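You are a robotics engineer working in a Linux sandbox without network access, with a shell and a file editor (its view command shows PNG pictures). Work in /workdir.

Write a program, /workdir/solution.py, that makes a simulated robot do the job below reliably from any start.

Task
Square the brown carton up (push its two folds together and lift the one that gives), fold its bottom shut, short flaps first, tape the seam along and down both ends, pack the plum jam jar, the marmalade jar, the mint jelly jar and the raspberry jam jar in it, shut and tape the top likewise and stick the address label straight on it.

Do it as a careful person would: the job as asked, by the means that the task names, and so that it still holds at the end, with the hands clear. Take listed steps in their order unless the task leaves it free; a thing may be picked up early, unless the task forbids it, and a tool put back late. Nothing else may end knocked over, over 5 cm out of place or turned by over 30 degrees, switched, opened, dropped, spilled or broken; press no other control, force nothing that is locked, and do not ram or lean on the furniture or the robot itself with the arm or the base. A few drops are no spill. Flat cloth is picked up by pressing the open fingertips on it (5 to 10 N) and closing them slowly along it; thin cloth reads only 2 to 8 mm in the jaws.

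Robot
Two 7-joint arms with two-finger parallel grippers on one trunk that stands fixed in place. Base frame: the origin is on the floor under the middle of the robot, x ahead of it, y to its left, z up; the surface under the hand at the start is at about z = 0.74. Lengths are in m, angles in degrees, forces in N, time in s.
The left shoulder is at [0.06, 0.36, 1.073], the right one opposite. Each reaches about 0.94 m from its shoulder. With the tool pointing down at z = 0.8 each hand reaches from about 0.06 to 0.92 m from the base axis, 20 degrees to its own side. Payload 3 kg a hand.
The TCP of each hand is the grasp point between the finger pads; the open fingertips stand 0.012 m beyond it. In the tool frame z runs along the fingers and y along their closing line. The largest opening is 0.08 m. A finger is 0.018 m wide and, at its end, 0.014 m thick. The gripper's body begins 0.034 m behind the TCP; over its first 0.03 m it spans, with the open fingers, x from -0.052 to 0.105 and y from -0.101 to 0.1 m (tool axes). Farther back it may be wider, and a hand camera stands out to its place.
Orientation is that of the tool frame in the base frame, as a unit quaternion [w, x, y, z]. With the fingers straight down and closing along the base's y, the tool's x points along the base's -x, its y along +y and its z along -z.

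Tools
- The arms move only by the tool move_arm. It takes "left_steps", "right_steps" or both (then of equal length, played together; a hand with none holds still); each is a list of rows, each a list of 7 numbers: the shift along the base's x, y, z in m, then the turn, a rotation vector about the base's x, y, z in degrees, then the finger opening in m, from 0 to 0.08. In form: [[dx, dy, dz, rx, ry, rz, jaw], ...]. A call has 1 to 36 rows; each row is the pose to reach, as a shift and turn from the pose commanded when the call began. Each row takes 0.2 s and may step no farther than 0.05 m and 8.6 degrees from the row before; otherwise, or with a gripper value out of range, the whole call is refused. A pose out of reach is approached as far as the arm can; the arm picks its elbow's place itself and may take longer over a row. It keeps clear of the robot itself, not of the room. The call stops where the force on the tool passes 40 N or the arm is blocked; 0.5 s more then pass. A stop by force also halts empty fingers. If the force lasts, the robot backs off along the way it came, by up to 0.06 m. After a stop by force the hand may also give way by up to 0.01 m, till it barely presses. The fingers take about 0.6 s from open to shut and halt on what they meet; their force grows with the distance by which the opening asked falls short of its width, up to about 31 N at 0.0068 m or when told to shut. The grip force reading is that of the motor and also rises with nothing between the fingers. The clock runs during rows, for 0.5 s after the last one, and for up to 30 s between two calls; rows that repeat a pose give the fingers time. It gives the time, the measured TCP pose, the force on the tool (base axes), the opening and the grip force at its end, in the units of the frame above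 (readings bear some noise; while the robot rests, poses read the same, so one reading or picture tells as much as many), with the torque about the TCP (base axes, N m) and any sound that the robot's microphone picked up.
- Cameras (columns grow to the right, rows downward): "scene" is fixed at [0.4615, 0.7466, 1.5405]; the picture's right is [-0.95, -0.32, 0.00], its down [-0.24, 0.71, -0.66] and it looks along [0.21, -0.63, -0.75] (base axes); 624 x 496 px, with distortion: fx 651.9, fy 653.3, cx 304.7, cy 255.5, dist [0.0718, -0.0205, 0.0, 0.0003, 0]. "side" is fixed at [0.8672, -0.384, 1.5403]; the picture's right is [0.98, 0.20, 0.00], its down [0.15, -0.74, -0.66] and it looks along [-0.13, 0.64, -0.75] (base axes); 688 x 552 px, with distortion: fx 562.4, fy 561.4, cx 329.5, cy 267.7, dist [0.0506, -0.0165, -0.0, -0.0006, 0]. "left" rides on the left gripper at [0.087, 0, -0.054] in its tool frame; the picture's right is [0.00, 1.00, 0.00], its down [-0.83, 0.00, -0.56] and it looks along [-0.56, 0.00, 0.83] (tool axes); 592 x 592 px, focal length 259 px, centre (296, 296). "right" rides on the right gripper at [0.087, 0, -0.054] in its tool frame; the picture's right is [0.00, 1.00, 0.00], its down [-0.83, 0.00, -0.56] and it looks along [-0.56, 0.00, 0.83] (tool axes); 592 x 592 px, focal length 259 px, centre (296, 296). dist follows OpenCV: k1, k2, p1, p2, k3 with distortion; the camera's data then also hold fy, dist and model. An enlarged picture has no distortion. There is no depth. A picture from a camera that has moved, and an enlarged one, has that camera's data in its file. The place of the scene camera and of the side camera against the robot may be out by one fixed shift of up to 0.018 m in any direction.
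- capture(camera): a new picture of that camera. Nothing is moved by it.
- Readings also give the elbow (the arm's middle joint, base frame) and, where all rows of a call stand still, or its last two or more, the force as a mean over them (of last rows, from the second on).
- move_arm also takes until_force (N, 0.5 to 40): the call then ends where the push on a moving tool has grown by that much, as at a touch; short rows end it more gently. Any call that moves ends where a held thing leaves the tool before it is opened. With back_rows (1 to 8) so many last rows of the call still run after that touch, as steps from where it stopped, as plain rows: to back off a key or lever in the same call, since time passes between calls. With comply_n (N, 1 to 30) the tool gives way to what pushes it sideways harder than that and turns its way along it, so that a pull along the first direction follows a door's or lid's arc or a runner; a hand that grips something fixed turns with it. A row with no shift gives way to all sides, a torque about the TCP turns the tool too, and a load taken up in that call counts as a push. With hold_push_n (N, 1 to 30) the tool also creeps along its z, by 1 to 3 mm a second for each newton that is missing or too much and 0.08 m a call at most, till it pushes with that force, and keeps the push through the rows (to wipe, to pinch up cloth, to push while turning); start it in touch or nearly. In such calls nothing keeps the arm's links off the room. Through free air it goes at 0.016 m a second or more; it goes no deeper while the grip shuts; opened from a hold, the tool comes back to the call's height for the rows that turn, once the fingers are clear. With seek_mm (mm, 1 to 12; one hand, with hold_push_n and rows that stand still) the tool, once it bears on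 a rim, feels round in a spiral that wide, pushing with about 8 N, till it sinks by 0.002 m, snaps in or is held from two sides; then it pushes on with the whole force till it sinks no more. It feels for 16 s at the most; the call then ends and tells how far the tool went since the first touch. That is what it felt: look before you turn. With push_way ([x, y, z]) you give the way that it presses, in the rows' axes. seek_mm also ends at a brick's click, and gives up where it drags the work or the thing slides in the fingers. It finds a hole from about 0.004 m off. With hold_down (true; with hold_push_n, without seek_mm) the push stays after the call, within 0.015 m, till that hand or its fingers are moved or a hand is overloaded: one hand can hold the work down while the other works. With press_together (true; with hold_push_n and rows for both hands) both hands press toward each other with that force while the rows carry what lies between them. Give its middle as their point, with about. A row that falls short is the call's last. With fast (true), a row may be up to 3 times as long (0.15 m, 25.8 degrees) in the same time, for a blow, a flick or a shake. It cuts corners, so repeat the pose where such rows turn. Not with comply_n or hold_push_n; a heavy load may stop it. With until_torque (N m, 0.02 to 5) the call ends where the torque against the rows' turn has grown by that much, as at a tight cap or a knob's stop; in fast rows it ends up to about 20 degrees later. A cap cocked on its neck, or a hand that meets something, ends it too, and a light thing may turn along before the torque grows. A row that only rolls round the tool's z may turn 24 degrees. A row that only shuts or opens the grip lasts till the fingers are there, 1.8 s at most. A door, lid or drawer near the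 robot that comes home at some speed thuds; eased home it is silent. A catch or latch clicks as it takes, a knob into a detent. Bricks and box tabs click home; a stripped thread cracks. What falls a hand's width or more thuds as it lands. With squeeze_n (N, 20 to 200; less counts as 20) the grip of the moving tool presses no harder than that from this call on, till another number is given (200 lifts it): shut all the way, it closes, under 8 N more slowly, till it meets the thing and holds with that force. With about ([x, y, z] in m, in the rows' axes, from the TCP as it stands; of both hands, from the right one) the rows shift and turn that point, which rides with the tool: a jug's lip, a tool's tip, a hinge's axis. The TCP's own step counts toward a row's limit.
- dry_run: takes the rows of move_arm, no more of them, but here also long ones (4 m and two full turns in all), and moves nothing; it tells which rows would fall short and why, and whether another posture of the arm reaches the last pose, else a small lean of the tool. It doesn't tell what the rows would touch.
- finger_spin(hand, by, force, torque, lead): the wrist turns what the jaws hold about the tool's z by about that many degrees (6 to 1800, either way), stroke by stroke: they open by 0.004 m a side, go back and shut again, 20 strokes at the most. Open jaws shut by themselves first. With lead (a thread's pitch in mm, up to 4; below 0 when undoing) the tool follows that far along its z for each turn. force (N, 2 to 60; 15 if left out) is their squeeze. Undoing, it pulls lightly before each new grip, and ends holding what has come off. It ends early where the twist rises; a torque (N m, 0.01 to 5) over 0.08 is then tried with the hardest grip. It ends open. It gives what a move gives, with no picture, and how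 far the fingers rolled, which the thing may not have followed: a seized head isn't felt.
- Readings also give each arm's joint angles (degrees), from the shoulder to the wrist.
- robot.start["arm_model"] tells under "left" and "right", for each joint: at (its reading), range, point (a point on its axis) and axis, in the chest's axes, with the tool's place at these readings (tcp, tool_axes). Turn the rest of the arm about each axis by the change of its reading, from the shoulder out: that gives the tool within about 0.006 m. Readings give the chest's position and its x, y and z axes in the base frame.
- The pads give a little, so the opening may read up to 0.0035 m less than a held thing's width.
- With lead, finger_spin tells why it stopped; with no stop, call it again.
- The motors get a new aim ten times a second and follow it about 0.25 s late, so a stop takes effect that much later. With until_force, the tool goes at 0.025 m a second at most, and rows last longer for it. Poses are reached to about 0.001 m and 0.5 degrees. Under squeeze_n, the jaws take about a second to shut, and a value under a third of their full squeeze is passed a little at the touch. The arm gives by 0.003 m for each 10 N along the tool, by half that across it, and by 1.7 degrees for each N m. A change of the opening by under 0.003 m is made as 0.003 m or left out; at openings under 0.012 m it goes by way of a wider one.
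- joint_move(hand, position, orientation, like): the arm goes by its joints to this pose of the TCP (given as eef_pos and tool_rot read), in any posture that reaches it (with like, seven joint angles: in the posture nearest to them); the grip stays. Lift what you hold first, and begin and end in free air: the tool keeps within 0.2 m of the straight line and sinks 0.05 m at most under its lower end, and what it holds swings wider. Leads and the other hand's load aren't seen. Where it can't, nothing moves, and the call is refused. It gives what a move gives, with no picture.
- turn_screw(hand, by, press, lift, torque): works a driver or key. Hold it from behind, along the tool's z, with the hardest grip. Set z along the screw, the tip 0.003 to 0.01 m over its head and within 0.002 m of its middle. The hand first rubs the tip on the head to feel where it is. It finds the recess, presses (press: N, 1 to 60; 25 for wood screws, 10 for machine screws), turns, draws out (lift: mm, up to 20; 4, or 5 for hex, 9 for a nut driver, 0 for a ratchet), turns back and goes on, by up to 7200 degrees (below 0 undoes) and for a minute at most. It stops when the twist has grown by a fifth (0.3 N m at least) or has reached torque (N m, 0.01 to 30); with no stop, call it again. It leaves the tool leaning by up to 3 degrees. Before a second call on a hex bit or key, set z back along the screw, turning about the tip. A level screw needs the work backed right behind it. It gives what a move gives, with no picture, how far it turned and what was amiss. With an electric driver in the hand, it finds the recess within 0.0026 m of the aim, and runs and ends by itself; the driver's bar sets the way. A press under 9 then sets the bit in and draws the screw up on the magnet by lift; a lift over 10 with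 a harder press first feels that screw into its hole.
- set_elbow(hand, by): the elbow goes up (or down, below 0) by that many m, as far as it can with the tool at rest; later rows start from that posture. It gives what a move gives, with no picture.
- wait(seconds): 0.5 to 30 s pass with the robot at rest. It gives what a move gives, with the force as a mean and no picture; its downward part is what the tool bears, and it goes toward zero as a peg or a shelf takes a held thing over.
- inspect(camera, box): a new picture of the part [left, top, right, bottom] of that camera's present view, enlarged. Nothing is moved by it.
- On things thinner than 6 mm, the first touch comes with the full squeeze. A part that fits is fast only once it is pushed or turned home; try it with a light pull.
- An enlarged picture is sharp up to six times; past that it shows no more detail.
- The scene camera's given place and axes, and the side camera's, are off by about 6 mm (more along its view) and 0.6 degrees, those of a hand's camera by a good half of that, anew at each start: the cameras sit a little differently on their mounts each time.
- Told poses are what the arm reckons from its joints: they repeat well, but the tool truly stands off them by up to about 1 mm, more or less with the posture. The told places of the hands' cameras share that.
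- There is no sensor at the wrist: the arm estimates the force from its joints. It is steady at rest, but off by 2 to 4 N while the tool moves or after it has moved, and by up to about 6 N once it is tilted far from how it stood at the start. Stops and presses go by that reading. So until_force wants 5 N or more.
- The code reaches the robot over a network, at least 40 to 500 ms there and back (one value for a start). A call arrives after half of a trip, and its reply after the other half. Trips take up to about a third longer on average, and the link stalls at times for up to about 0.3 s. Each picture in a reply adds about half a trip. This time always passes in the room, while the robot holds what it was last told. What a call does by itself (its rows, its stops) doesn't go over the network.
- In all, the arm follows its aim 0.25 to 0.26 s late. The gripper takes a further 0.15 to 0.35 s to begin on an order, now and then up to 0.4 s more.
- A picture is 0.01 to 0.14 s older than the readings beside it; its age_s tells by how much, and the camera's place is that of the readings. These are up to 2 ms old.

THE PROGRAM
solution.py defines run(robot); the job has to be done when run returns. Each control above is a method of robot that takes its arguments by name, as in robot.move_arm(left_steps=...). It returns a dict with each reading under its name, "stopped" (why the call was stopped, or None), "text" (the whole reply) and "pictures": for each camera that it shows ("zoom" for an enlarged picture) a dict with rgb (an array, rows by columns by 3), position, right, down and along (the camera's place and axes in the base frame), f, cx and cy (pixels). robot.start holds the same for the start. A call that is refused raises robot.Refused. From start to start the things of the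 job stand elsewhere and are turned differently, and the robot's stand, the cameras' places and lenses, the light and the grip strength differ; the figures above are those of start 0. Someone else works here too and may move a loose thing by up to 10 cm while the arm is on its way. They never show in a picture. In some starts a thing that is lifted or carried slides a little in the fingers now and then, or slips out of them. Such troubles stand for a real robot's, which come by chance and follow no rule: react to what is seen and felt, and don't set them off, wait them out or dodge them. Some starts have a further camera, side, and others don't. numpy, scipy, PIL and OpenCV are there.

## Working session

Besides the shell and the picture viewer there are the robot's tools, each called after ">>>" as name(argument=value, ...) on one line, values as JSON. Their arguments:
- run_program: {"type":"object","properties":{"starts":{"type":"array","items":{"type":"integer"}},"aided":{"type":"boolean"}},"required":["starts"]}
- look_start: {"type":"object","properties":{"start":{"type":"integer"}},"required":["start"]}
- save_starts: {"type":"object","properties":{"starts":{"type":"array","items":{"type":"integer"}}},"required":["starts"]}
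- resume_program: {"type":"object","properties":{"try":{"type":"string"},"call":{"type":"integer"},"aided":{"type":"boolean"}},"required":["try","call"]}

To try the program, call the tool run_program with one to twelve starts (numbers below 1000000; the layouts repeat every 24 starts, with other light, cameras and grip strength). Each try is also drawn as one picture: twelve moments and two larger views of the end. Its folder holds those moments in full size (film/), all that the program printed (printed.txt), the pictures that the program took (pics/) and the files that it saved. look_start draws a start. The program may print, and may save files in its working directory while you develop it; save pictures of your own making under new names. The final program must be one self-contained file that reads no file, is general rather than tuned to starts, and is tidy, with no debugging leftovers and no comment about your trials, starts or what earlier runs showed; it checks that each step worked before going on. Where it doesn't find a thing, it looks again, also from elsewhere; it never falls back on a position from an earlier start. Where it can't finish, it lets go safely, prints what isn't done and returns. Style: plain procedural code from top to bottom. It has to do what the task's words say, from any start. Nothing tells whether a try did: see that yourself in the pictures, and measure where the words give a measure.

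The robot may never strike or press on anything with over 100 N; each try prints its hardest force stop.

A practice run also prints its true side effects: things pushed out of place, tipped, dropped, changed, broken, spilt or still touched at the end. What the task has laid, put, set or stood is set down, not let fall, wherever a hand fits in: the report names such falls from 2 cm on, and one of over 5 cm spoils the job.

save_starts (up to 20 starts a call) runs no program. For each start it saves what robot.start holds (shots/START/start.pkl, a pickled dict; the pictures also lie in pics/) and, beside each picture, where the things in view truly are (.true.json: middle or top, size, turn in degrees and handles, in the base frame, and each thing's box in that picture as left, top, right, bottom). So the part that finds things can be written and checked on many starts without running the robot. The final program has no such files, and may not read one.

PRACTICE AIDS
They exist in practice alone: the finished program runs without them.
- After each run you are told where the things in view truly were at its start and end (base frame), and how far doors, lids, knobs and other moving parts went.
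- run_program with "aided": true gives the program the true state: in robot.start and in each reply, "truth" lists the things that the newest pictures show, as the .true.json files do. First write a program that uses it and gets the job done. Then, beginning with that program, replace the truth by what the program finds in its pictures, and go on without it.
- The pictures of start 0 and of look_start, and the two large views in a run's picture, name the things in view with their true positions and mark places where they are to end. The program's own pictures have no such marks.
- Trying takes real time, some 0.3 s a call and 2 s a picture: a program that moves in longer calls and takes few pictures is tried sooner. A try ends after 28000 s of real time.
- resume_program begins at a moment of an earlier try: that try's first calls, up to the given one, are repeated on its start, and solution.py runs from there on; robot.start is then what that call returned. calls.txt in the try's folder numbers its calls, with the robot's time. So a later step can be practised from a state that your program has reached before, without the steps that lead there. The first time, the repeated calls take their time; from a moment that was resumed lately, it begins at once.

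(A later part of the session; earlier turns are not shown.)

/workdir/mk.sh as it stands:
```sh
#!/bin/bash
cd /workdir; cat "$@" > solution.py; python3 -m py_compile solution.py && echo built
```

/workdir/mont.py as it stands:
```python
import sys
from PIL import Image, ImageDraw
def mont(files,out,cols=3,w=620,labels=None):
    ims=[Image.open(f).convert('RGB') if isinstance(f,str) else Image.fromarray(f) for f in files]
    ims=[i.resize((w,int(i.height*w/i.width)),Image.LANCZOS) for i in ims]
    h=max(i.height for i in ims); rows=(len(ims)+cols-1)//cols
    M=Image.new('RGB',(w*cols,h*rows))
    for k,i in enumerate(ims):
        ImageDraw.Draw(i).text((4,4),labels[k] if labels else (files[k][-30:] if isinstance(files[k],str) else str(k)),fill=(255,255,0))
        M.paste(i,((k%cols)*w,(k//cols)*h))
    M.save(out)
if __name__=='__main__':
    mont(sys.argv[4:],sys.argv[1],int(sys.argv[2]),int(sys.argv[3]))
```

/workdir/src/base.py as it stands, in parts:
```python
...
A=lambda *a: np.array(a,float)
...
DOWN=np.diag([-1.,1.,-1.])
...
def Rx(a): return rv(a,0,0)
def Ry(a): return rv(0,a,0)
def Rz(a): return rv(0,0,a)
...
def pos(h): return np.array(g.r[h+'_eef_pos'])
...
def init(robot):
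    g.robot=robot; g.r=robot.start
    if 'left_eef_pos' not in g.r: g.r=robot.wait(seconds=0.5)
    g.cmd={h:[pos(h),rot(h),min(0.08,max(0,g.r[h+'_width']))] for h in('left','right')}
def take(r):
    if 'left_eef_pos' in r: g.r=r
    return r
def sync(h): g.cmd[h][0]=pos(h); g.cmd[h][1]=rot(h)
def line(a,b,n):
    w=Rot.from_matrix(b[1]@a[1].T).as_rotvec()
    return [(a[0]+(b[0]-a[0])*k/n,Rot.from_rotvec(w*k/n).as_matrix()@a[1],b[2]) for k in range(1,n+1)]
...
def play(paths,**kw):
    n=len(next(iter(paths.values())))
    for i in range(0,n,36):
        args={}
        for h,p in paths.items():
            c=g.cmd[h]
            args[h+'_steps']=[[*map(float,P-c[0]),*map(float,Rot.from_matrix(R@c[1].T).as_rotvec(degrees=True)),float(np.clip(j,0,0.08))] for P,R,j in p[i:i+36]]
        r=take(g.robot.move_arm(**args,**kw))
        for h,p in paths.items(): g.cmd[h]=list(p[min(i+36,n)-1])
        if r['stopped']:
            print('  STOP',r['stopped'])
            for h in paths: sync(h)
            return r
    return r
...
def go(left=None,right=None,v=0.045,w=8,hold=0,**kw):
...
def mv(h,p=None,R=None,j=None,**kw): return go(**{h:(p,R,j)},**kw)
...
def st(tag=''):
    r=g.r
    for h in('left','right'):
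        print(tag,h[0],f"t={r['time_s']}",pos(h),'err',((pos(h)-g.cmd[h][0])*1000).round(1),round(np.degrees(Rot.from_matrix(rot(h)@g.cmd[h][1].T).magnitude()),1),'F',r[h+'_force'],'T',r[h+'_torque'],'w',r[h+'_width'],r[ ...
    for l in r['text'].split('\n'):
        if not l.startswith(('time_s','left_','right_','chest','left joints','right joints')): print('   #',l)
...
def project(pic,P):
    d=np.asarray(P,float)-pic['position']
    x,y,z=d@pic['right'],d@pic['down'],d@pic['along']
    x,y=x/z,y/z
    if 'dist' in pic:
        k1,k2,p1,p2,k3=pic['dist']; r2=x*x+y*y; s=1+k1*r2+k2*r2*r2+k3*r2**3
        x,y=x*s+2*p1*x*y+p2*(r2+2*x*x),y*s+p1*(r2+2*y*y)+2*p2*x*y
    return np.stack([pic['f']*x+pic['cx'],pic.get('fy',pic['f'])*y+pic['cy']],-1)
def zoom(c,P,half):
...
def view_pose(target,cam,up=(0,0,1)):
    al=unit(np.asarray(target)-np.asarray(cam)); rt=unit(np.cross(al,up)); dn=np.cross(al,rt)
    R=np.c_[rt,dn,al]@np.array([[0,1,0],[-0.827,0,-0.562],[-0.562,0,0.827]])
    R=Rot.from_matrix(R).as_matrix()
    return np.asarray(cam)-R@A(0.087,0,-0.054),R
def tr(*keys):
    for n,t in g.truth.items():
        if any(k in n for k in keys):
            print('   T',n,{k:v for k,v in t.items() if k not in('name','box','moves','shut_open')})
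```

View /workdir/v/a.png

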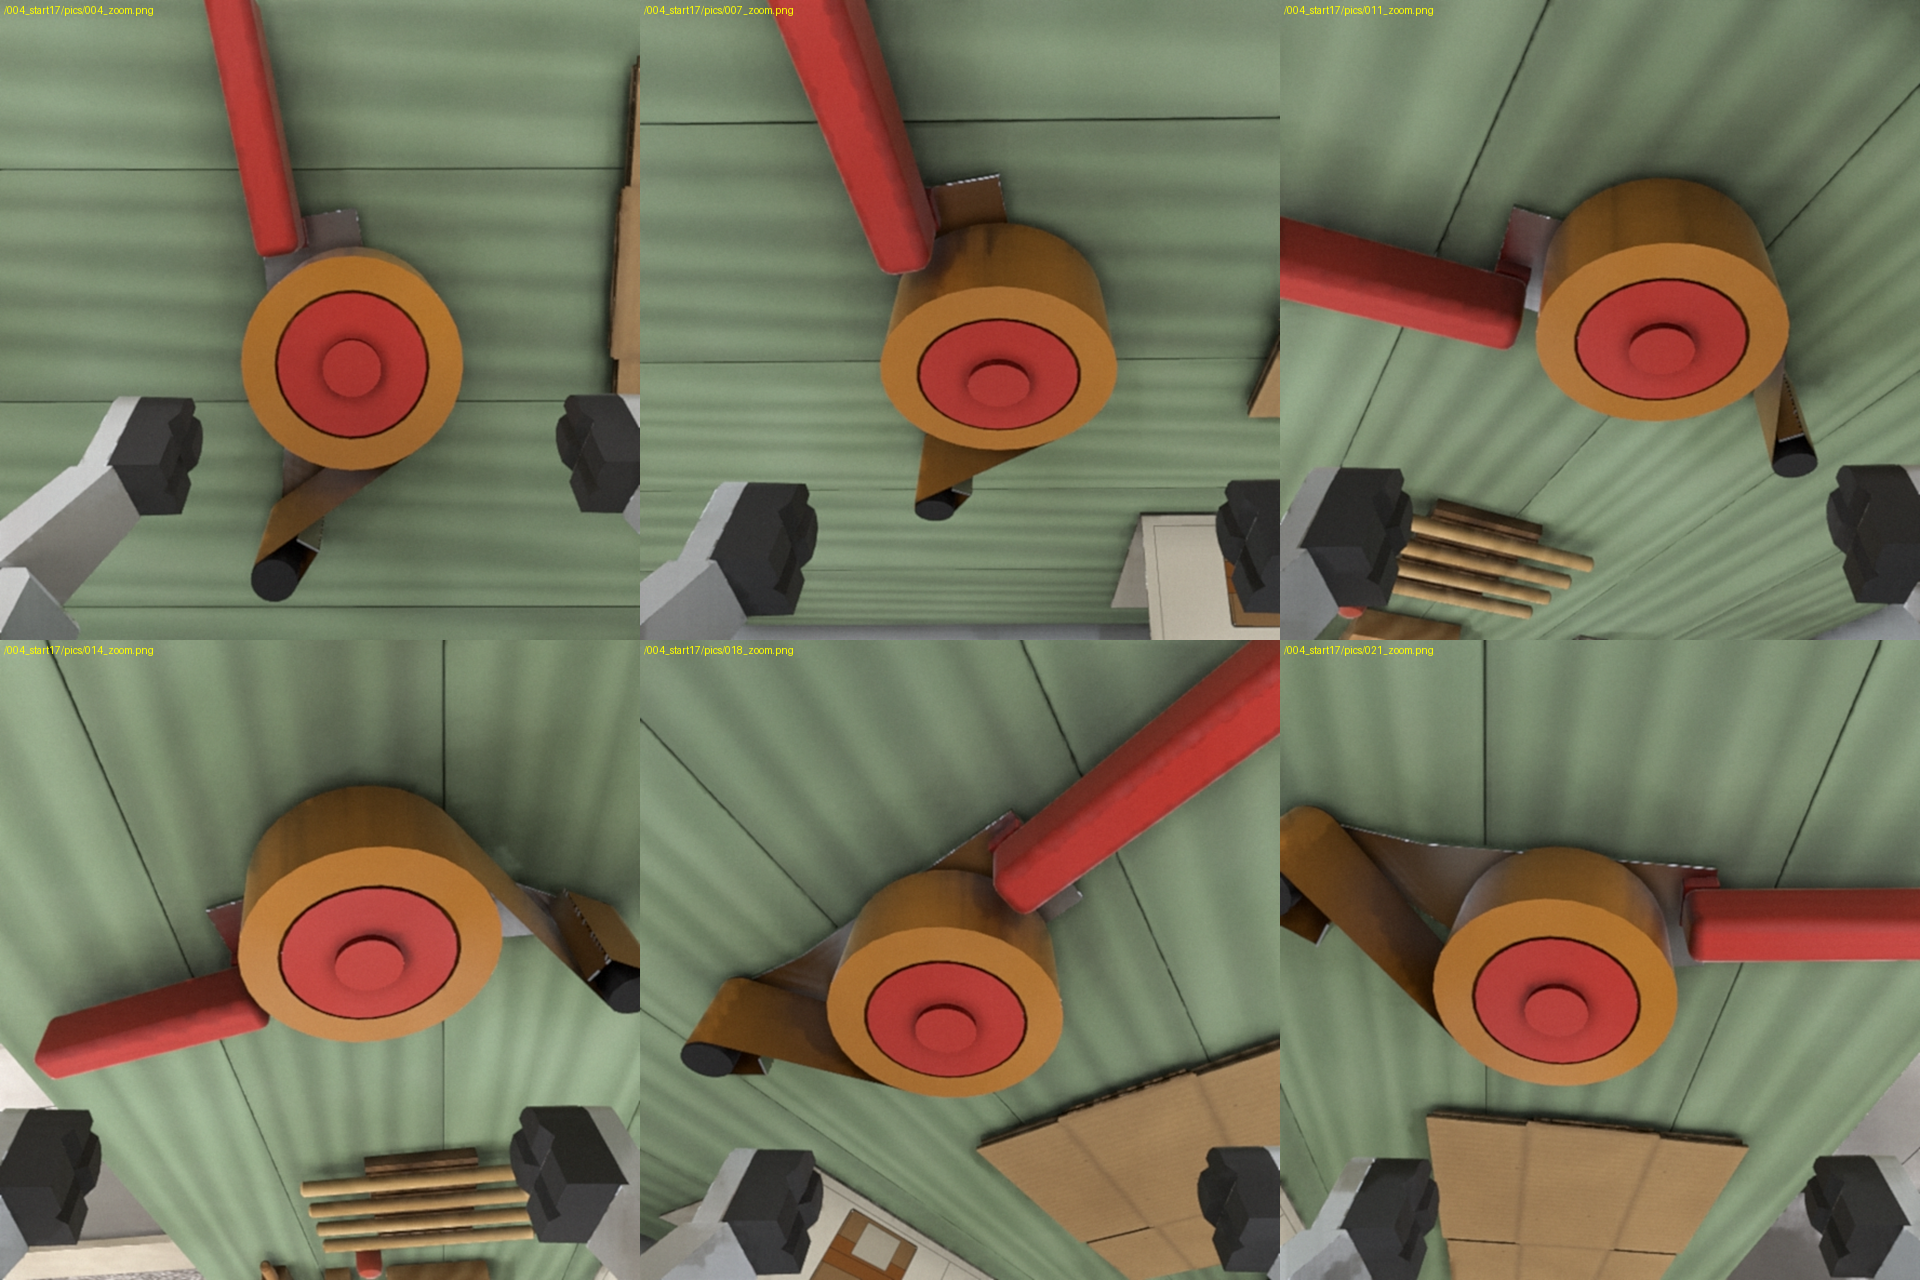

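View /workdir/v/b.png

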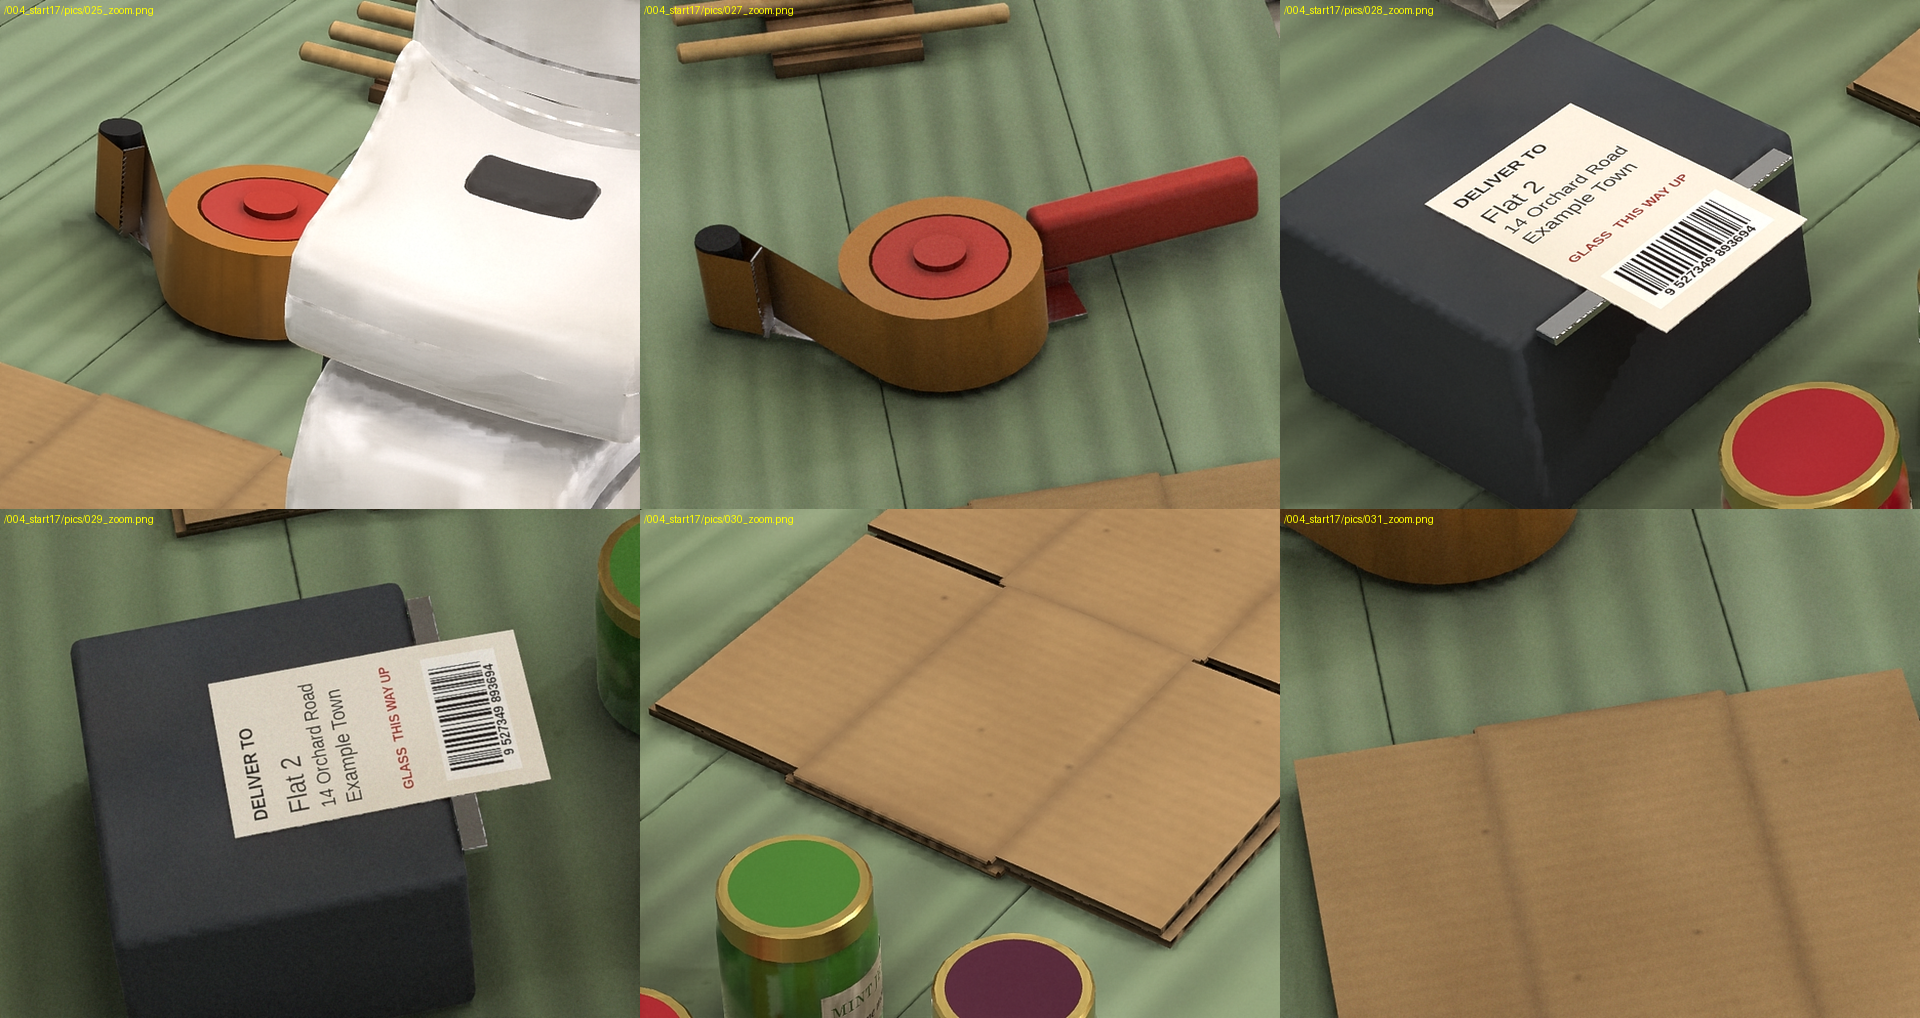

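```bash
cd /workdir; cat > tools.py <<'E'
import json,numpy as np,cv2,glob,sys
from PIL import Image
exec(open('/workdir/src/base.py').read())
def load(path):
    path=path[:-4] if path.endswith('.png') else path
    d=json.load(open(path+'.json')); d={k:(np.array(v) if isinstance(v,list) else v) for k,v in d.items()}
    d['rgb']=np.array(Image.open(path+'.png').convert('RGB')); return d
def rect(pic,o,ex,ey,w,h,res=0.0004,grid=0.01):
    nx,ny=int(w/res),int(h/res)
    u,v=np.meshgrid((np.arange(nx)-nx/2)*res,-(np.arange(ny)-ny/2)*res)
    P=np.asarray(o)+u[...,None]*np.asarray(ex)+v[...,None]*np.asarray(ey)
    uv=project(pic,P).astype(np.float32)-0.5
    im=cv2.remap(pic['rgb'],uv[...,0],uv[...,1],cv2.INTER_CUBIC)
    if grid:
        ov=im.copy()
        for k in range(-60,61):
            x=int(round(nx/2+k*grid/res)); y=int(round(ny/2-k*grid/res))
            c=(255,255,0) if k%5==0 else (255,255,255)
            cv2.line(ov,(x,0),(x,ny),c,1); cv2.line(ov,(0,y),(nx,y),c,1)
            if k%5==0:
                cv2.putText(im,f'{k*grid*1000:.0f}',(x+2,12),0,0.45,(0,0,255),1); cv2.putText(im,f'{k*grid*1000:.0f}',(2,y-2),0,0.45,(0,0,255),1)
        im=cv2.addWeighted(im,0.75,ov,0.25,0)
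    return im
E
python3 - <<'E'
from tools import *
P='runs/004_start17/pics/'
ex=Rz(10)@A(1,0,0); ey=Rz(10)@A(0,1,0)
ims=[]
for n,z in(('004',0.793),('011',0.793),('027',0.793),('004',0.784),('021',0.784),('021',0.742)):
    ims.append(rect(load(P+n+'_zoom'),A(0.744,-0.286,z),ex,ey,0.36,0.16))
Image.fromarray(np.vstack([np.hstack(ims[i:i+2]) for i in(0,2,4)])).save('v/a.png')
E
```

```text
(no output)
```

View /workdir/v/a.png

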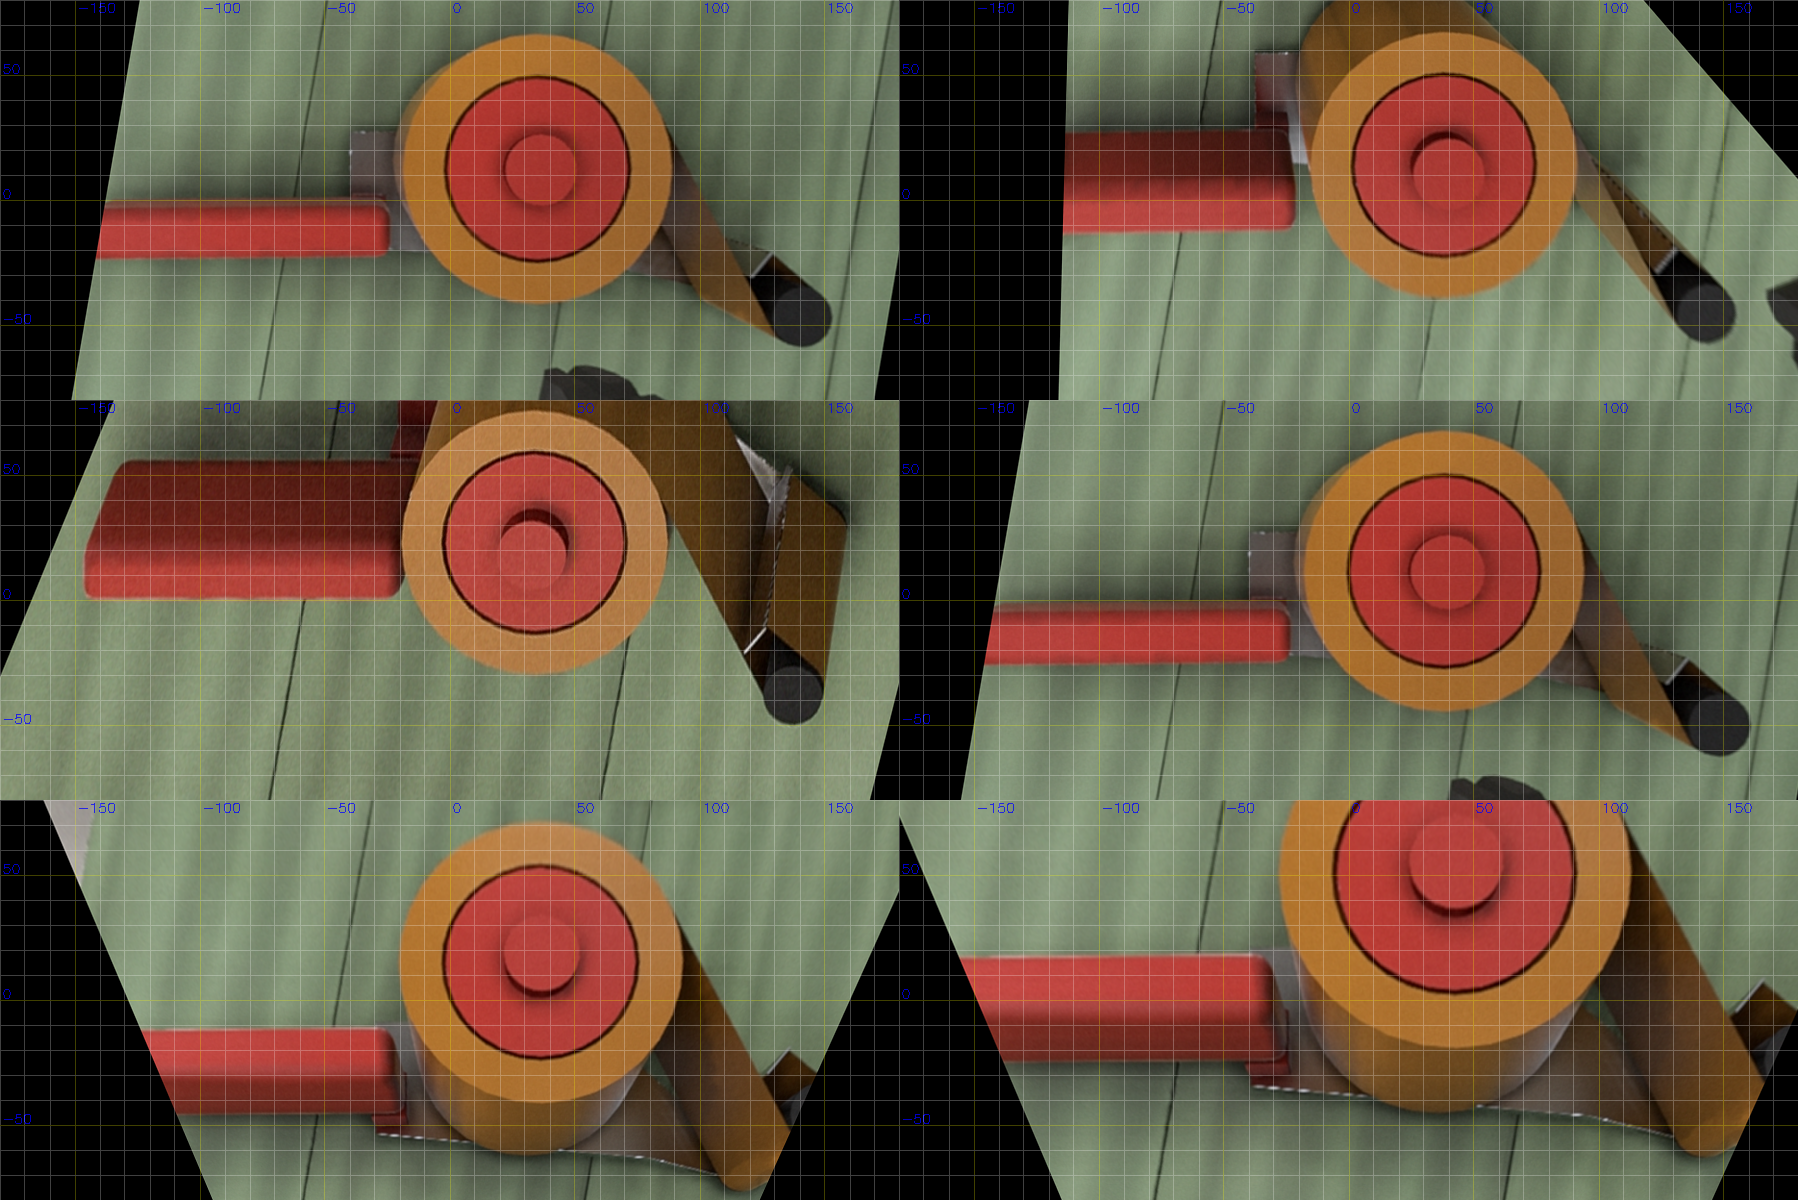

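```bash
cd /workdir; python3 - <<'E'
import re
s=open('src/base.py').read()
s=s.replace("""        if r['stopped']:
            print('  STOP',r['stopped'])""","""        if 'out of reach' in r['text']:
            print('  REACH',[l for l in r['text'].split('\\n') if 'out of reach' in l])
            for h in paths:
                if h+' hand out of reach' in r['text']: sync(h)
        if r['stopped']:
            print('  STOP',r['stopped'])""")
open('src/base.py','w').write(s)
E
cat > src/e1.py <<'E'
def run(robot):
    init(robot)
    c=A(0.55,0.25,0.95)
    p,R=view_pose(c+A(0,0,0.07),c+A(0,-0.45,0.10))
    go(left=(c,DOWN,0.08),right=(p,R)); st()
    zoom('right',c+A(0,0,0.08),0.16)
    mv('left',c,Rz(90)@DOWN); st()
    zoom('right',c+A(0,0,0.08),0.16)
    zoom('right',c+A(0,0,0.02),0.06)
    mv('left',c,Rz(90)@DOWN,0,hold=3); st()
    zoom('right',c+A(0,0,0.02),0.06)
    mv('left',c,DOWN,0); st()
    zoom('right',c+A(-0.04,0,0.03),0.09)
E
./mk.sh src/base.py src/e1.py
```

```text
built
```

>>> run_program(starts=[17], aided=true)

```text
start 17: the program ran to its end; ended at 14 s after 14 calls; force stops 0; side effects: none; picture: runs/005_start17/film.png
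truly, at the start (base frame, m): brown carton middle [0.74, 0.12, 0.742], turned -90.0 degrees; plum jam jar middle [0.615, 0.32, 0.773], turned -100.0 degrees; brown carton inside top [0.698, 0.12, 0.813], turned -90.0 degrees; marmalade jar middle [0.615, 0.405, 0.773], turned -88.0 degrees; mint jelly jar middle [0.7, 0.32, 0.773], turned -76.0 degrees; raspberry jam jar middle [0.7, 0.405, 0.773], turned -64.0 degrees; address label middle [0.808, 0.37, 0.815], turned -90.0 degrees; brown carton back bottom flap middle [0.656, -0.02, 0.751], turned to 0.0 degrees (shut 90.0, open 0.0); brown carton right bottom flap middle [0.66, -0.05, 0.744], turned to -0.0 degrees (shut 90.0, open 0.0); brown carton back wall middle [0.74, -0.02, 0.751], turned to 178.0 degrees (shut 90.0, open 0.0); brown carton front bottom flap middle [0.656, 0.12, 0.742], turned to 0.0 degrees (shut 90.0, open 0.0); brown carton back top flap middle [0.824, -0.02, 0.751], turned to 0.0 degrees (shut 90.0, open 0.0); brown carton left bottom flap middle [0.66, 0.15, 0.748], turned to 0.0 degrees (shut 90.0, open 0.0); brown carton left wall middle [0.74, 0.15, 0.748], turned to 2.0 degrees (shut 90.0, open 0.0); brown carton front top flap middle [0.824, 0.12, 0.742], turned to 0.0 degrees (shut 90.0, open 0.0); brown carton left top flap middle [0.82, 0.15, 0.748], turned to 0.0 degrees (shut 90.0, open 0.0)
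truly, at the end (base frame, m): brown carton middle [0.74, 0.12, 0.742], turned -90.0 degrees; plum jam jar middle [0.615, 0.32, 0.773], turned -100.0 degrees; brown carton inside top [0.698, 0.12, 0.813], turned -90.0 degrees; marmalade jar middle [0.615, 0.405, 0.773], turned -88.0 degrees; mint jelly jar middle [0.7, 0.32, 0.773], turned -76.0 degrees; raspberry jam jar middle [0.7, 0.405, 0.773], turned -64.0 degrees; address label middle [0.808, 0.37, 0.815], turned -90.0 degrees; brown carton left bottom flap middle [0.66, 0.15, 0.748], turned to 0.0 degrees (shut 90.0, open 0.0); brown carton front bottom flap middle [0.656, 0.12, 0.742], turned to 0.0 degrees (shut 90.0, open 0.0); brown carton right bottom flap middle [0.66, -0.05, 0.744], turned to -0.0 degrees (shut 90.0, open 0.0); brown carton back bottom flap middle [0.656, -0.02, 0.751], turned to 0.0 degrees (shut 90.0, open 0.0); brown carton left wall middle [0.74, 0.15, 0.748], turned to 2.0 degrees (shut 90.0, open 0.0); brown carton back wall middle [0.74, -0.02, 0.751], turned to 178.0 degrees (shut 90.0, open 0.0); brown carton left top flap middle [0.82, 0.15, 0.748], turned to 0.0 degrees (shut 90.0, open 0.0); red tape gun middle [0.744, -0.286, 0.769], turned 10.0 degrees; label feeder middle [0.841, 0.37, 0.777], turned -90.0 degrees
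truly, parts that move: brown carton back bottom flap turns from 90 (shut) to 0 (open) degrees: 0 at the start, 0 to 0 on the way, 0 at the end; brown carton right bottom flap turns from 90 (shut) to 0 (open) degrees: -0 at the start, -0 to -0 on the way, -0 at the end; brown carton back wall turns from 90 (shut) to 0 (open) degrees: 178 at the start, 178 to 178 on the way, 178 at the end; brown carton front bottom flap turns from 90 (shut) to 0 (open) degrees: 0 at the start, 0 to 0 on the way, 0 at the end; brown carton back top flap turns from 90 (shut) to 0 (open) degrees: 0 at the start, 0 to 0 on the way, 0 at the end; brown carton left bottom flap turns from 90 (shut) to 0 (open) degrees: 0 at the start, 0 to 0 on the way, 0 at the end; brown carton left wall turns from 90 (shut) to 0 (open) degrees: 2 at the start, 2 to 2 on the way, 2 at the end; brown carton front top flap turns from 90 (shut) to 0 (open) degrees: 0 at the start, 0 to 0 on the way, 0 at the end
 l t=4.2 [0.5504 0.2494 0.9497] err [ 0.4 -0.6 -0.3] 0.0 F [-0.2, -0.7, -0.8] T [-0.08, -0.08, 0.06] w 0.0799 0.0 q [-1.0, 2.4, 13.7, 135.4, -0.9, 42.3, 13.3]
 r t=4.2 [ 0.5501 -0.1102  1.0029] err [ 0.1 -0.8  0.6] 0.5 F [0.3, 0.6, -0.9] T [0.33, 0.1, 0.13] w 0.0799 0.1 q [-18.8, 35.1, 23.4, 126.0, 97.4, 105.6, 22.0]
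 l t=7.5 [0.5502 0.2504 0.9499] err [ 0.2  0.4 -0.1] 0.2 F [-0.4, -0.3, 0.9] T [-0.12, 0.05, 0.12] w 0.0799 0.0 q [1.5, 2.4, 11.1, 135.4, -1.0, 42.3, 103.6]
 r t=7.5 [ 0.5502 -0.1098  1.0026] err [ 0.2 -0.4  0.3] 0.3 F [0.4, 1.5, -0.5] T [0.35, 0.1, 0.18] w 0.0799 0.0 q [-18.7, 35.1, 23.4, 125.9, 97.2, 105.6, 22.0]
 l t=10.2 [0.5502 0.2505 0.9499] err [ 0.2  0.5 -0.1] 0.2 F [-0.4, -0.3, 1.0] T [-0.12, 0.05, 0.13] w 0.0 32.1 q [1.5, 2.4, 11.1, 135.4, -1.0, 42.3, 103.4]
 r t=10.2 [ 0.5502 -0.1098  1.0027] err [ 0.2 -0.4  0.4] 0.3 F [0.7, 1.4, -0.6] T [0.35, 0.09, 0.22] w 0.0799 0.1 q [-18.7, 35.1, 23.4, 125.9, 97.2, 105.7, 22.0]
 l t=13.5 [0.5498 0.2499 0.9498] err [-0.2 -0.1 -0.2] 0.3 F [0.1, -0.4, 0.1] T [-0.13, 0.04, -0.05] w 0.0 32.5 q [0.0, 2.3, 12.7, 135.5, -0.6, 42.2, 12.9]
 r t=13.5 [ 0.5501 -0.1098  1.0027] err [ 0.1 -0.4  0.4] 0.3 F [0.5, 1.4, -0.6] T [0.37, 0.1, 0.19] w 0.0799 0.0 q [-18.7, 35.1, 23.4, 125.9, 97.2, 105.7, 22.0]
```

```bash
cd /workdir; python3 - <<'E'
from tools import *
F=sorted(glob.glob('runs/005_start17/pics/*zoom.png'))
c=A(0.55,0.25,0.95)
ims=[rect(load(F[0]),c+A(0,0,0.1),A(1,0,0),A(0,0,1),0.3,0.3,0.0005),rect(load(F[1]),c+A(0,0,0.1),A(1,0,0),A(0,0,1),0.3,0.3,0.0005),
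rect(load(F[2]),c+A(0,0,0),A(1,0,0),A(0,0,1),0.12,0.12,0.0002),rect(load(F[3]),c+A(0,0,0),A(1,0,0),A(0,0,1),0.12,0.12,0.0002),rect(load(F[4]),c+A(-0.05,0,0),A(1,0,0),A(0,0,1),0.18,0.18,0.0003)]
ims.append(ims[0]*0)
Image.fromarray(np.vstack([np.hstack(ims[i:i+3]) for i in(0,3)])).save('v/a.png')
E
```

```text
(no output)
```

View /workdir/v/a.png

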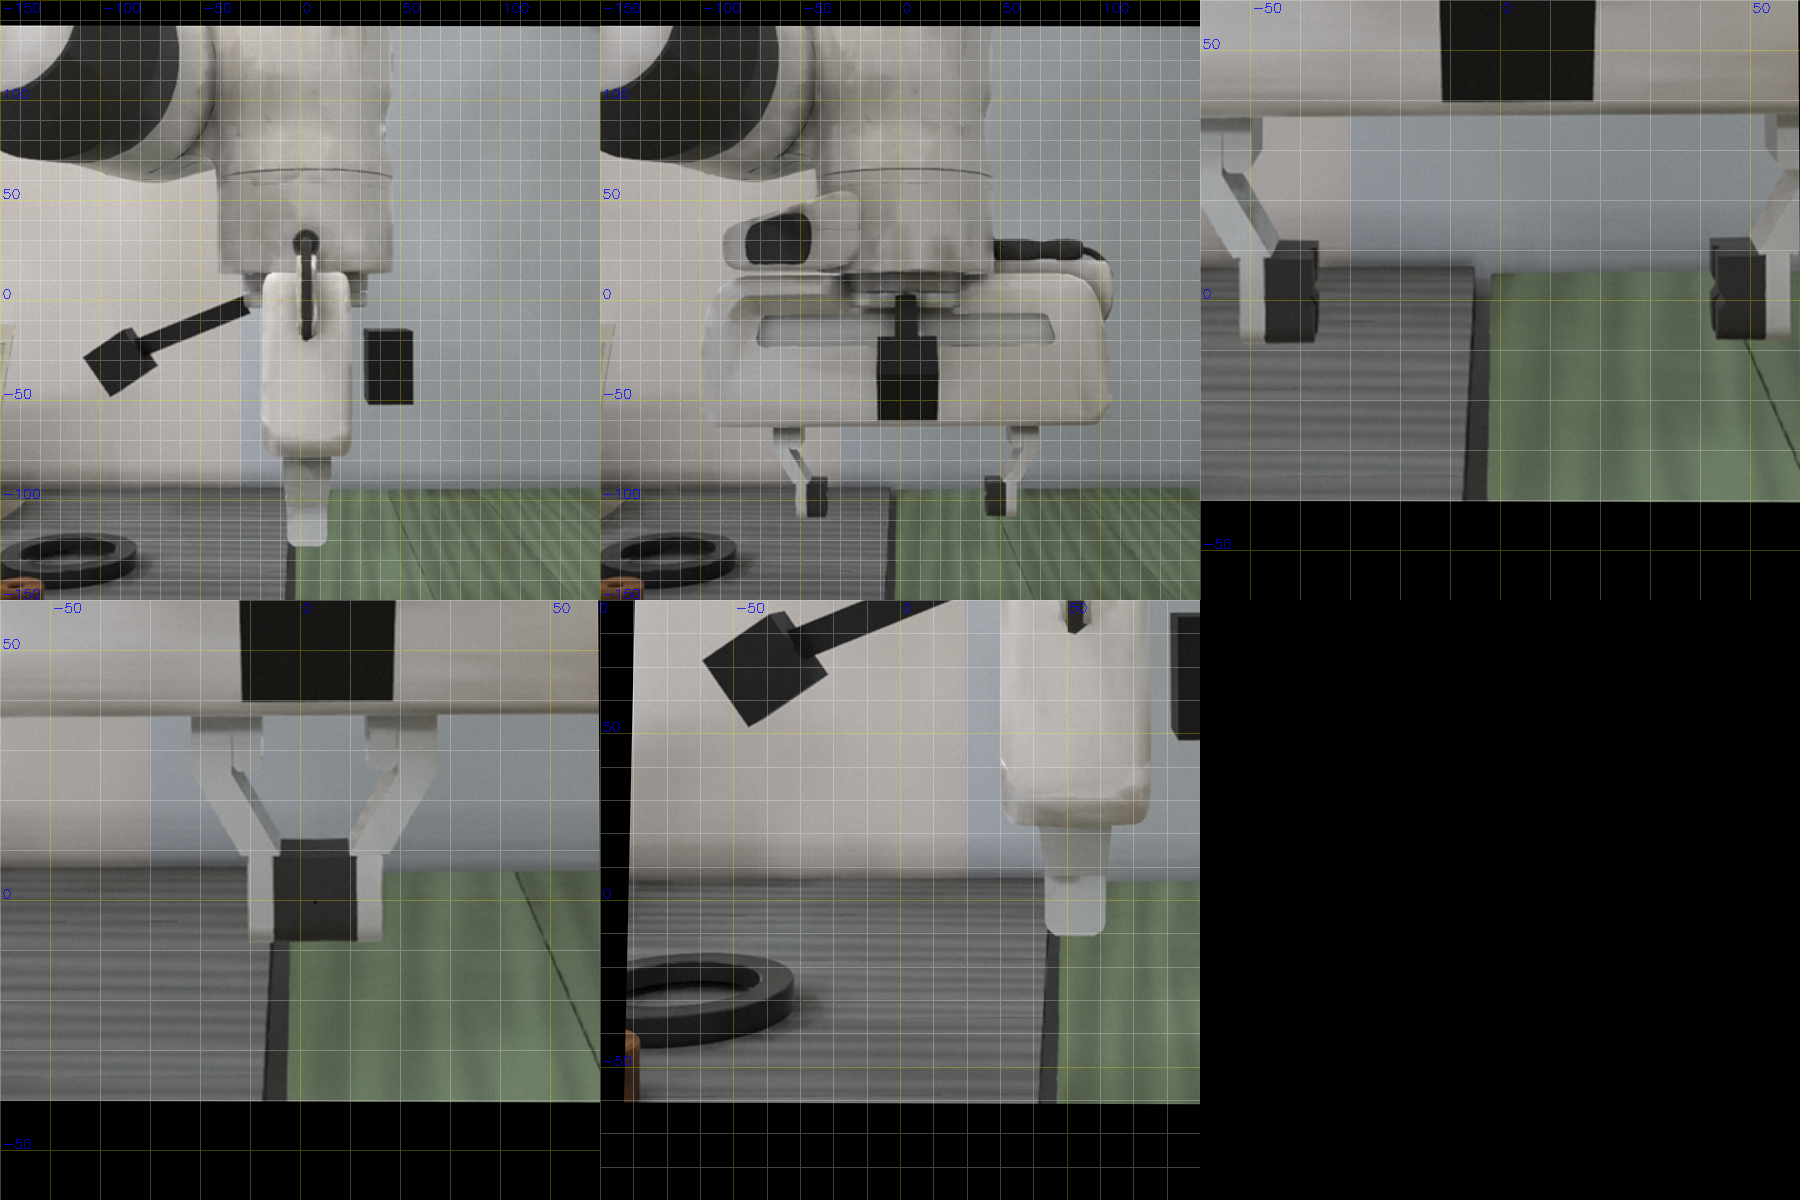

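```bash
cd /workdir; cat > src/e1.py <<'E'
def gp(x,y,z): return A(0.744,-0.286,0.769)+Rz(10)@A(x,y,z)
def look():
    zoom('side',pos('right'),0.25); tr('gun')
def run(robot):
    init(robot)
    R=Rz(10)@DOWN
    go(left=(A(0.4,0.45,1.1),),right=(gp(-0.045,-0.0165,0.1),R,0.06))
    mv('right',gp(-0.045,-0.0165,0.0),v=0.02); st()
    mv('right',j=0,hold=3); st(); look()
    mv('right',gp(-0.045,-0.0165,0.08),v=0.01,hold=3); st(); look()
    take(robot.wait(seconds=5)); st(); look()
    mv('right',A(0.6,-0.15,1.05),v=0.03); st(); look()
    mv('right',A(0.68,-0.1,1.1),Ry(-90)@DOWN,w=5); st(); look()
    mv('right',None,Rx(180)@Ry(-90)@DOWN@Rz(1),w=5); st(); look()
E
./mk.sh src/base.py src/e1.py
cat > last.sh <<'E'
#!/bin/bash
# montage of the newest run's zoom pictures: last.sh [cols] [width] [pattern] [tail n]
cd /workdir; R=$(ls -d runs/* | sort -V | tail -1); python3 mont.py v/a.png ${1:-4} ${2:-400} $(ls $R/pics/*${3:-zoom}.png | tail -${4:-99}); echo $R
E
chmod +x last.sh
```

```text
built
```

>>> run_program(starts=[17], aided=true)

```text
start 17: the program ran to its end; ended at 32 s after 15 calls; force stops 0; side effects: jp gun is still touched; picture: runs/006_start17/film.png
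truly, at the start (base frame, m): brown carton middle [0.74, 0.12, 0.742], turned -90.0 degrees; plum jam jar middle [0.615, 0.32, 0.773], turned -100.0 degrees; brown carton inside top [0.698, 0.12, 0.813], turned -90.0 degrees; marmalade jar middle [0.615, 0.405, 0.773], turned -88.0 degrees; mint jelly jar middle [0.7, 0.32, 0.773], turned -76.0 degrees; raspberry jam jar middle [0.7, 0.405, 0.773], turned -64.0 degrees; address label middle [0.808, 0.37, 0.815], turned -90.0 degrees; brown carton back bottom flap middle [0.656, -0.02, 0.751], turned to 0.0 degrees (shut 90.0, open 0.0); brown carton right bottom flap middle [0.66, -0.05, 0.744], turned to -0.0 degrees (shut 90.0, open 0.0); brown carton back wall middle [0.74, -0.02, 0.751], turned to 178.0 degrees (shut 90.0, open 0.0); brown carton front bottom flap middle [0.656, 0.12, 0.742], turned to 0.0 degrees (shut 90.0, open 0.0); brown carton back top flap middle [0.824, -0.02, 0.751], turned to 0.0 degrees (shut 90.0, open 0.0); brown carton left bottom flap middle [0.66, 0.15, 0.748], turned to 0.0 degrees (shut 90.0, open 0.0); brown carton left wall middle [0.74, 0.15, 0.748], turned to 2.0 degrees (shut 90.0, open 0.0); brown carton front top flap middle [0.824, 0.12, 0.742], turned to 0.0 degrees (shut 90.0, open 0.0); brown carton left top flap middle [0.82, 0.15, 0.748], turned to 0.0 degrees (shut 90.0, open 0.0)
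truly, at the end (base frame, m): brown carton middle [0.74, 0.12, 0.742], turned -90.0 degrees; plum jam jar middle [0.615, 0.32, 0.773], turned -100.0 degrees; brown carton inside top [0.698, 0.12, 0.813], turned -90.0 degrees; marmalade jar middle [0.615, 0.405, 0.773], turned -88.0 degrees; mint jelly jar middle [0.7, 0.32, 0.773], turned -76.0 degrees; raspberry jam jar middle [0.7, 0.405, 0.773], turned -64.0 degrees; address label middle [0.808, 0.37, 0.815], turned -90.0 degrees; red tape gun middle [0.681, -0.094, 1.054], turned 90.0 degrees; brown carton back bottom flap middle [0.656, -0.02, 0.751], turned to 0.0 degrees (shut 90.0, open 0.0); brown carton right bottom flap middle [0.66, -0.05, 0.744], turned to -0.0 degrees (shut 90.0, open 0.0); brown carton back wall middle [0.74, -0.02, 0.751], turned to 178.0 degrees (shut 90.0, open 0.0); brown carton back top flap middle [0.824, -0.02, 0.751], turned to 0.0 degrees (shut 90.0, open 0.0); pressing block middle [0.28, 0.64, 0.758], turned 0.0 degrees; brown carton front bottom flap middle [0.656, 0.12, 0.742], turned to 0.0 degrees (shut 90.0, open 0.0); brown carton left bottom flap middle [0.66, 0.15, 0.748], turned to 0.0 degrees (shut 90.0, open 0.0); brown carton left wall middle [0.74, 0.15, 0.748], turned to 2.0 degrees (shut 90.0, open 0.0)
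truly, parts that move: brown carton back bottom flap turns from 90 (shut) to 0 (open) degrees: 0 at the start, 0 to 0 on the way, 0 at the end; brown carton right bottom flap turns from 90 (shut) to 0 (open) degrees: -0 at the start, -0 to -0 on the way, -0 at the end; brown carton back wall turns from 90 (shut) to 0 (open) degrees: 178 at the start, 178 to 178 on the way, 178 at the end; brown carton front bottom flap turns from 90 (shut) to 0 (open) degrees: 0 at the start, 0 to 0 on the way, 0 at the end; brown carton back top flap turns from 90 (shut) to 0 (open) degrees: 0 at the start, 0 to 0 on the way, 0 at the end; brown carton left bottom flap turns from 90 (shut) to 0 (open) degrees: 0 at the start, 0 to 0 on the way, 0 at the end; brown carton left wall turns from 90 (shut) to 0 (open) degrees: 2 at the start, 2 to 2 on the way, 2 at the end; brown carton front top flap turns from 90 (shut) to 0 (open) degrees: 0 at the start, 0 to 0 on the way, 0 at the end
, -5.4]
   T red tape gun {'centre': [0.744, -0.286, 0.849], 'size': [0.307, 0.125, 0.058], 'yaw': 10.0, 'tilt': 0, 'foot_top_z': [0.819, 0.878], 'handles': [[0.655, -0.319, 0.848]]}
 l t=14.6 [0.4005 0.4497 1.0996] err [ 0.5 -0.3 -0.4] 0.0 F [-0.2, -0.6, 0.4] T [-0.07, -0.07, 0.07] w 0.0799 0.1 q [-10.5, -36.8, -3.7, 148.9, -2.4, 67.8, -12.6]
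 r t=14.6 [ 0.7024 -0.3103  0.8488] err [-0.1 -0.2 -0.2] 0.2 F [0.8, 0.8, -3.3] T [-0.24, 0.69, -0.06] w 0.022 41.8 q [3.8, 33.3, 0.6, 105.7, -0.4, 41.1, -5.4]
   T red tape gun {'centre': [0.744, -0.286, 0.849], 'size': [0.307, 0.125, 0.058], 'yaw': 10.0, 'tilt': 0, 'foot_top_z': [0.819, 0.878], 'handles': [[0.655, -0.319, 0.848]]}
 l t=17.4 [0.4004 0.4499 1.0996] err [ 0.4 -0.1 -0.4] 0.0 F [0.4, -1.0, 0.6] T [0.05, 0.01, 0.06] w 0.0799 0.1 q [-10.5, -36.8, -3.7, 148.9, -2.4, 67.8, -12.7]
 r t=17.4 [ 0.6    -0.1503  1.0502] err [ 0.  -0.3  0.2] 0.2 F [0.4, -0.2, -4.5] T [0.05, 0.64, 0.19] w 0.022 41.5 q [14.9, 6.5, 6.6, 113.5, -0.8, 60.1, 11.7]
   T red tape gun {'centre': [0.642, -0.126, 1.049], 'size': [0.307, 0.125, 0.058], 'yaw': 10.0, 'tilt': 0, 'foot_top_z': [1.02, 1.079], 'handles': [[0.553, -0.159, 1.049]]}
 l t=24.3 [0.4003 0.45   1.0997] err [ 0.3  0.  -0.3] 0.0 F [-0.4, -0.3, 0.1] T [-0.01, -0.02, 0.17] w 0.0799 0.0 q [-10.5, -36.8, -3.7, 148.9, -2.4, 67.8, -12.6]
 r t=24.3 [ 0.6799 -0.1003  1.0996] err [-0.1 -0.3 -0.4] 0.4 F [0.1, -0.8, -5.8] T [0.01, -0.16, 0.4] w 0.022 42.1 q [100.9, 95.3, -92.2, 110.8, 163.9, 10.3, -69.7]
   T red tape gun {'centre': [0.68, -0.083, 1.146], 'size': [0.307, 0.125, 0.058], 'yaw': 161.0, 'tilt': 90, 'foot_top_z': [0.992, 1.299], 'handles': [[0.681, -0.1, 1.052]]}
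  REACH ['right hand out of reach, approached as far as the arm can: row 32 (row 32: joint 2, 7 at its end (1 is at the shoulder); short by 0.003 m and 6.0 degrees)']
 l t=31.4 [0.4002 0.45   1.0997] err [ 0.2  0.  -0.3] 0.0 F [-0.3, 0.0, 0.0] T [-0.02, -0.03, 0.17] w 0.0799 0.0 q [-10.5, -36.8, -3.7, 148.9, -2.4, 67.8, -12.6]
 r t=31.4 [ 0.6801 -0.0985  1.1021] err [0. 0. 0.] 0.0 F [1.5, -2.1, -4.4] T [0.06, 0.07, 0.52] w 0.022 42.3 q [100.9, 99.4, -92.7, 111.6, 152.8, 11.5, -207.7]
   # right hand out of reach, approached as far as the arm can: row 32 (row 32: joint 2, 7 at its end (1 is at the shoulder); short by 0.003 m and 6.0 degrees)
   T red tape gun {'centre': [0.68, -0.094, 1.054], 'size': [0.307, 0.125, 0.058], 'yaw': 90.0, 'tilt': 89, 'foot_top_z': [0.889, 1.219], 'handles': [[0.681, -0.121, 1.145]]}
```

```bash
cd /workdir; ./last.sh 3 500
```

```text
runs/006_start17
```

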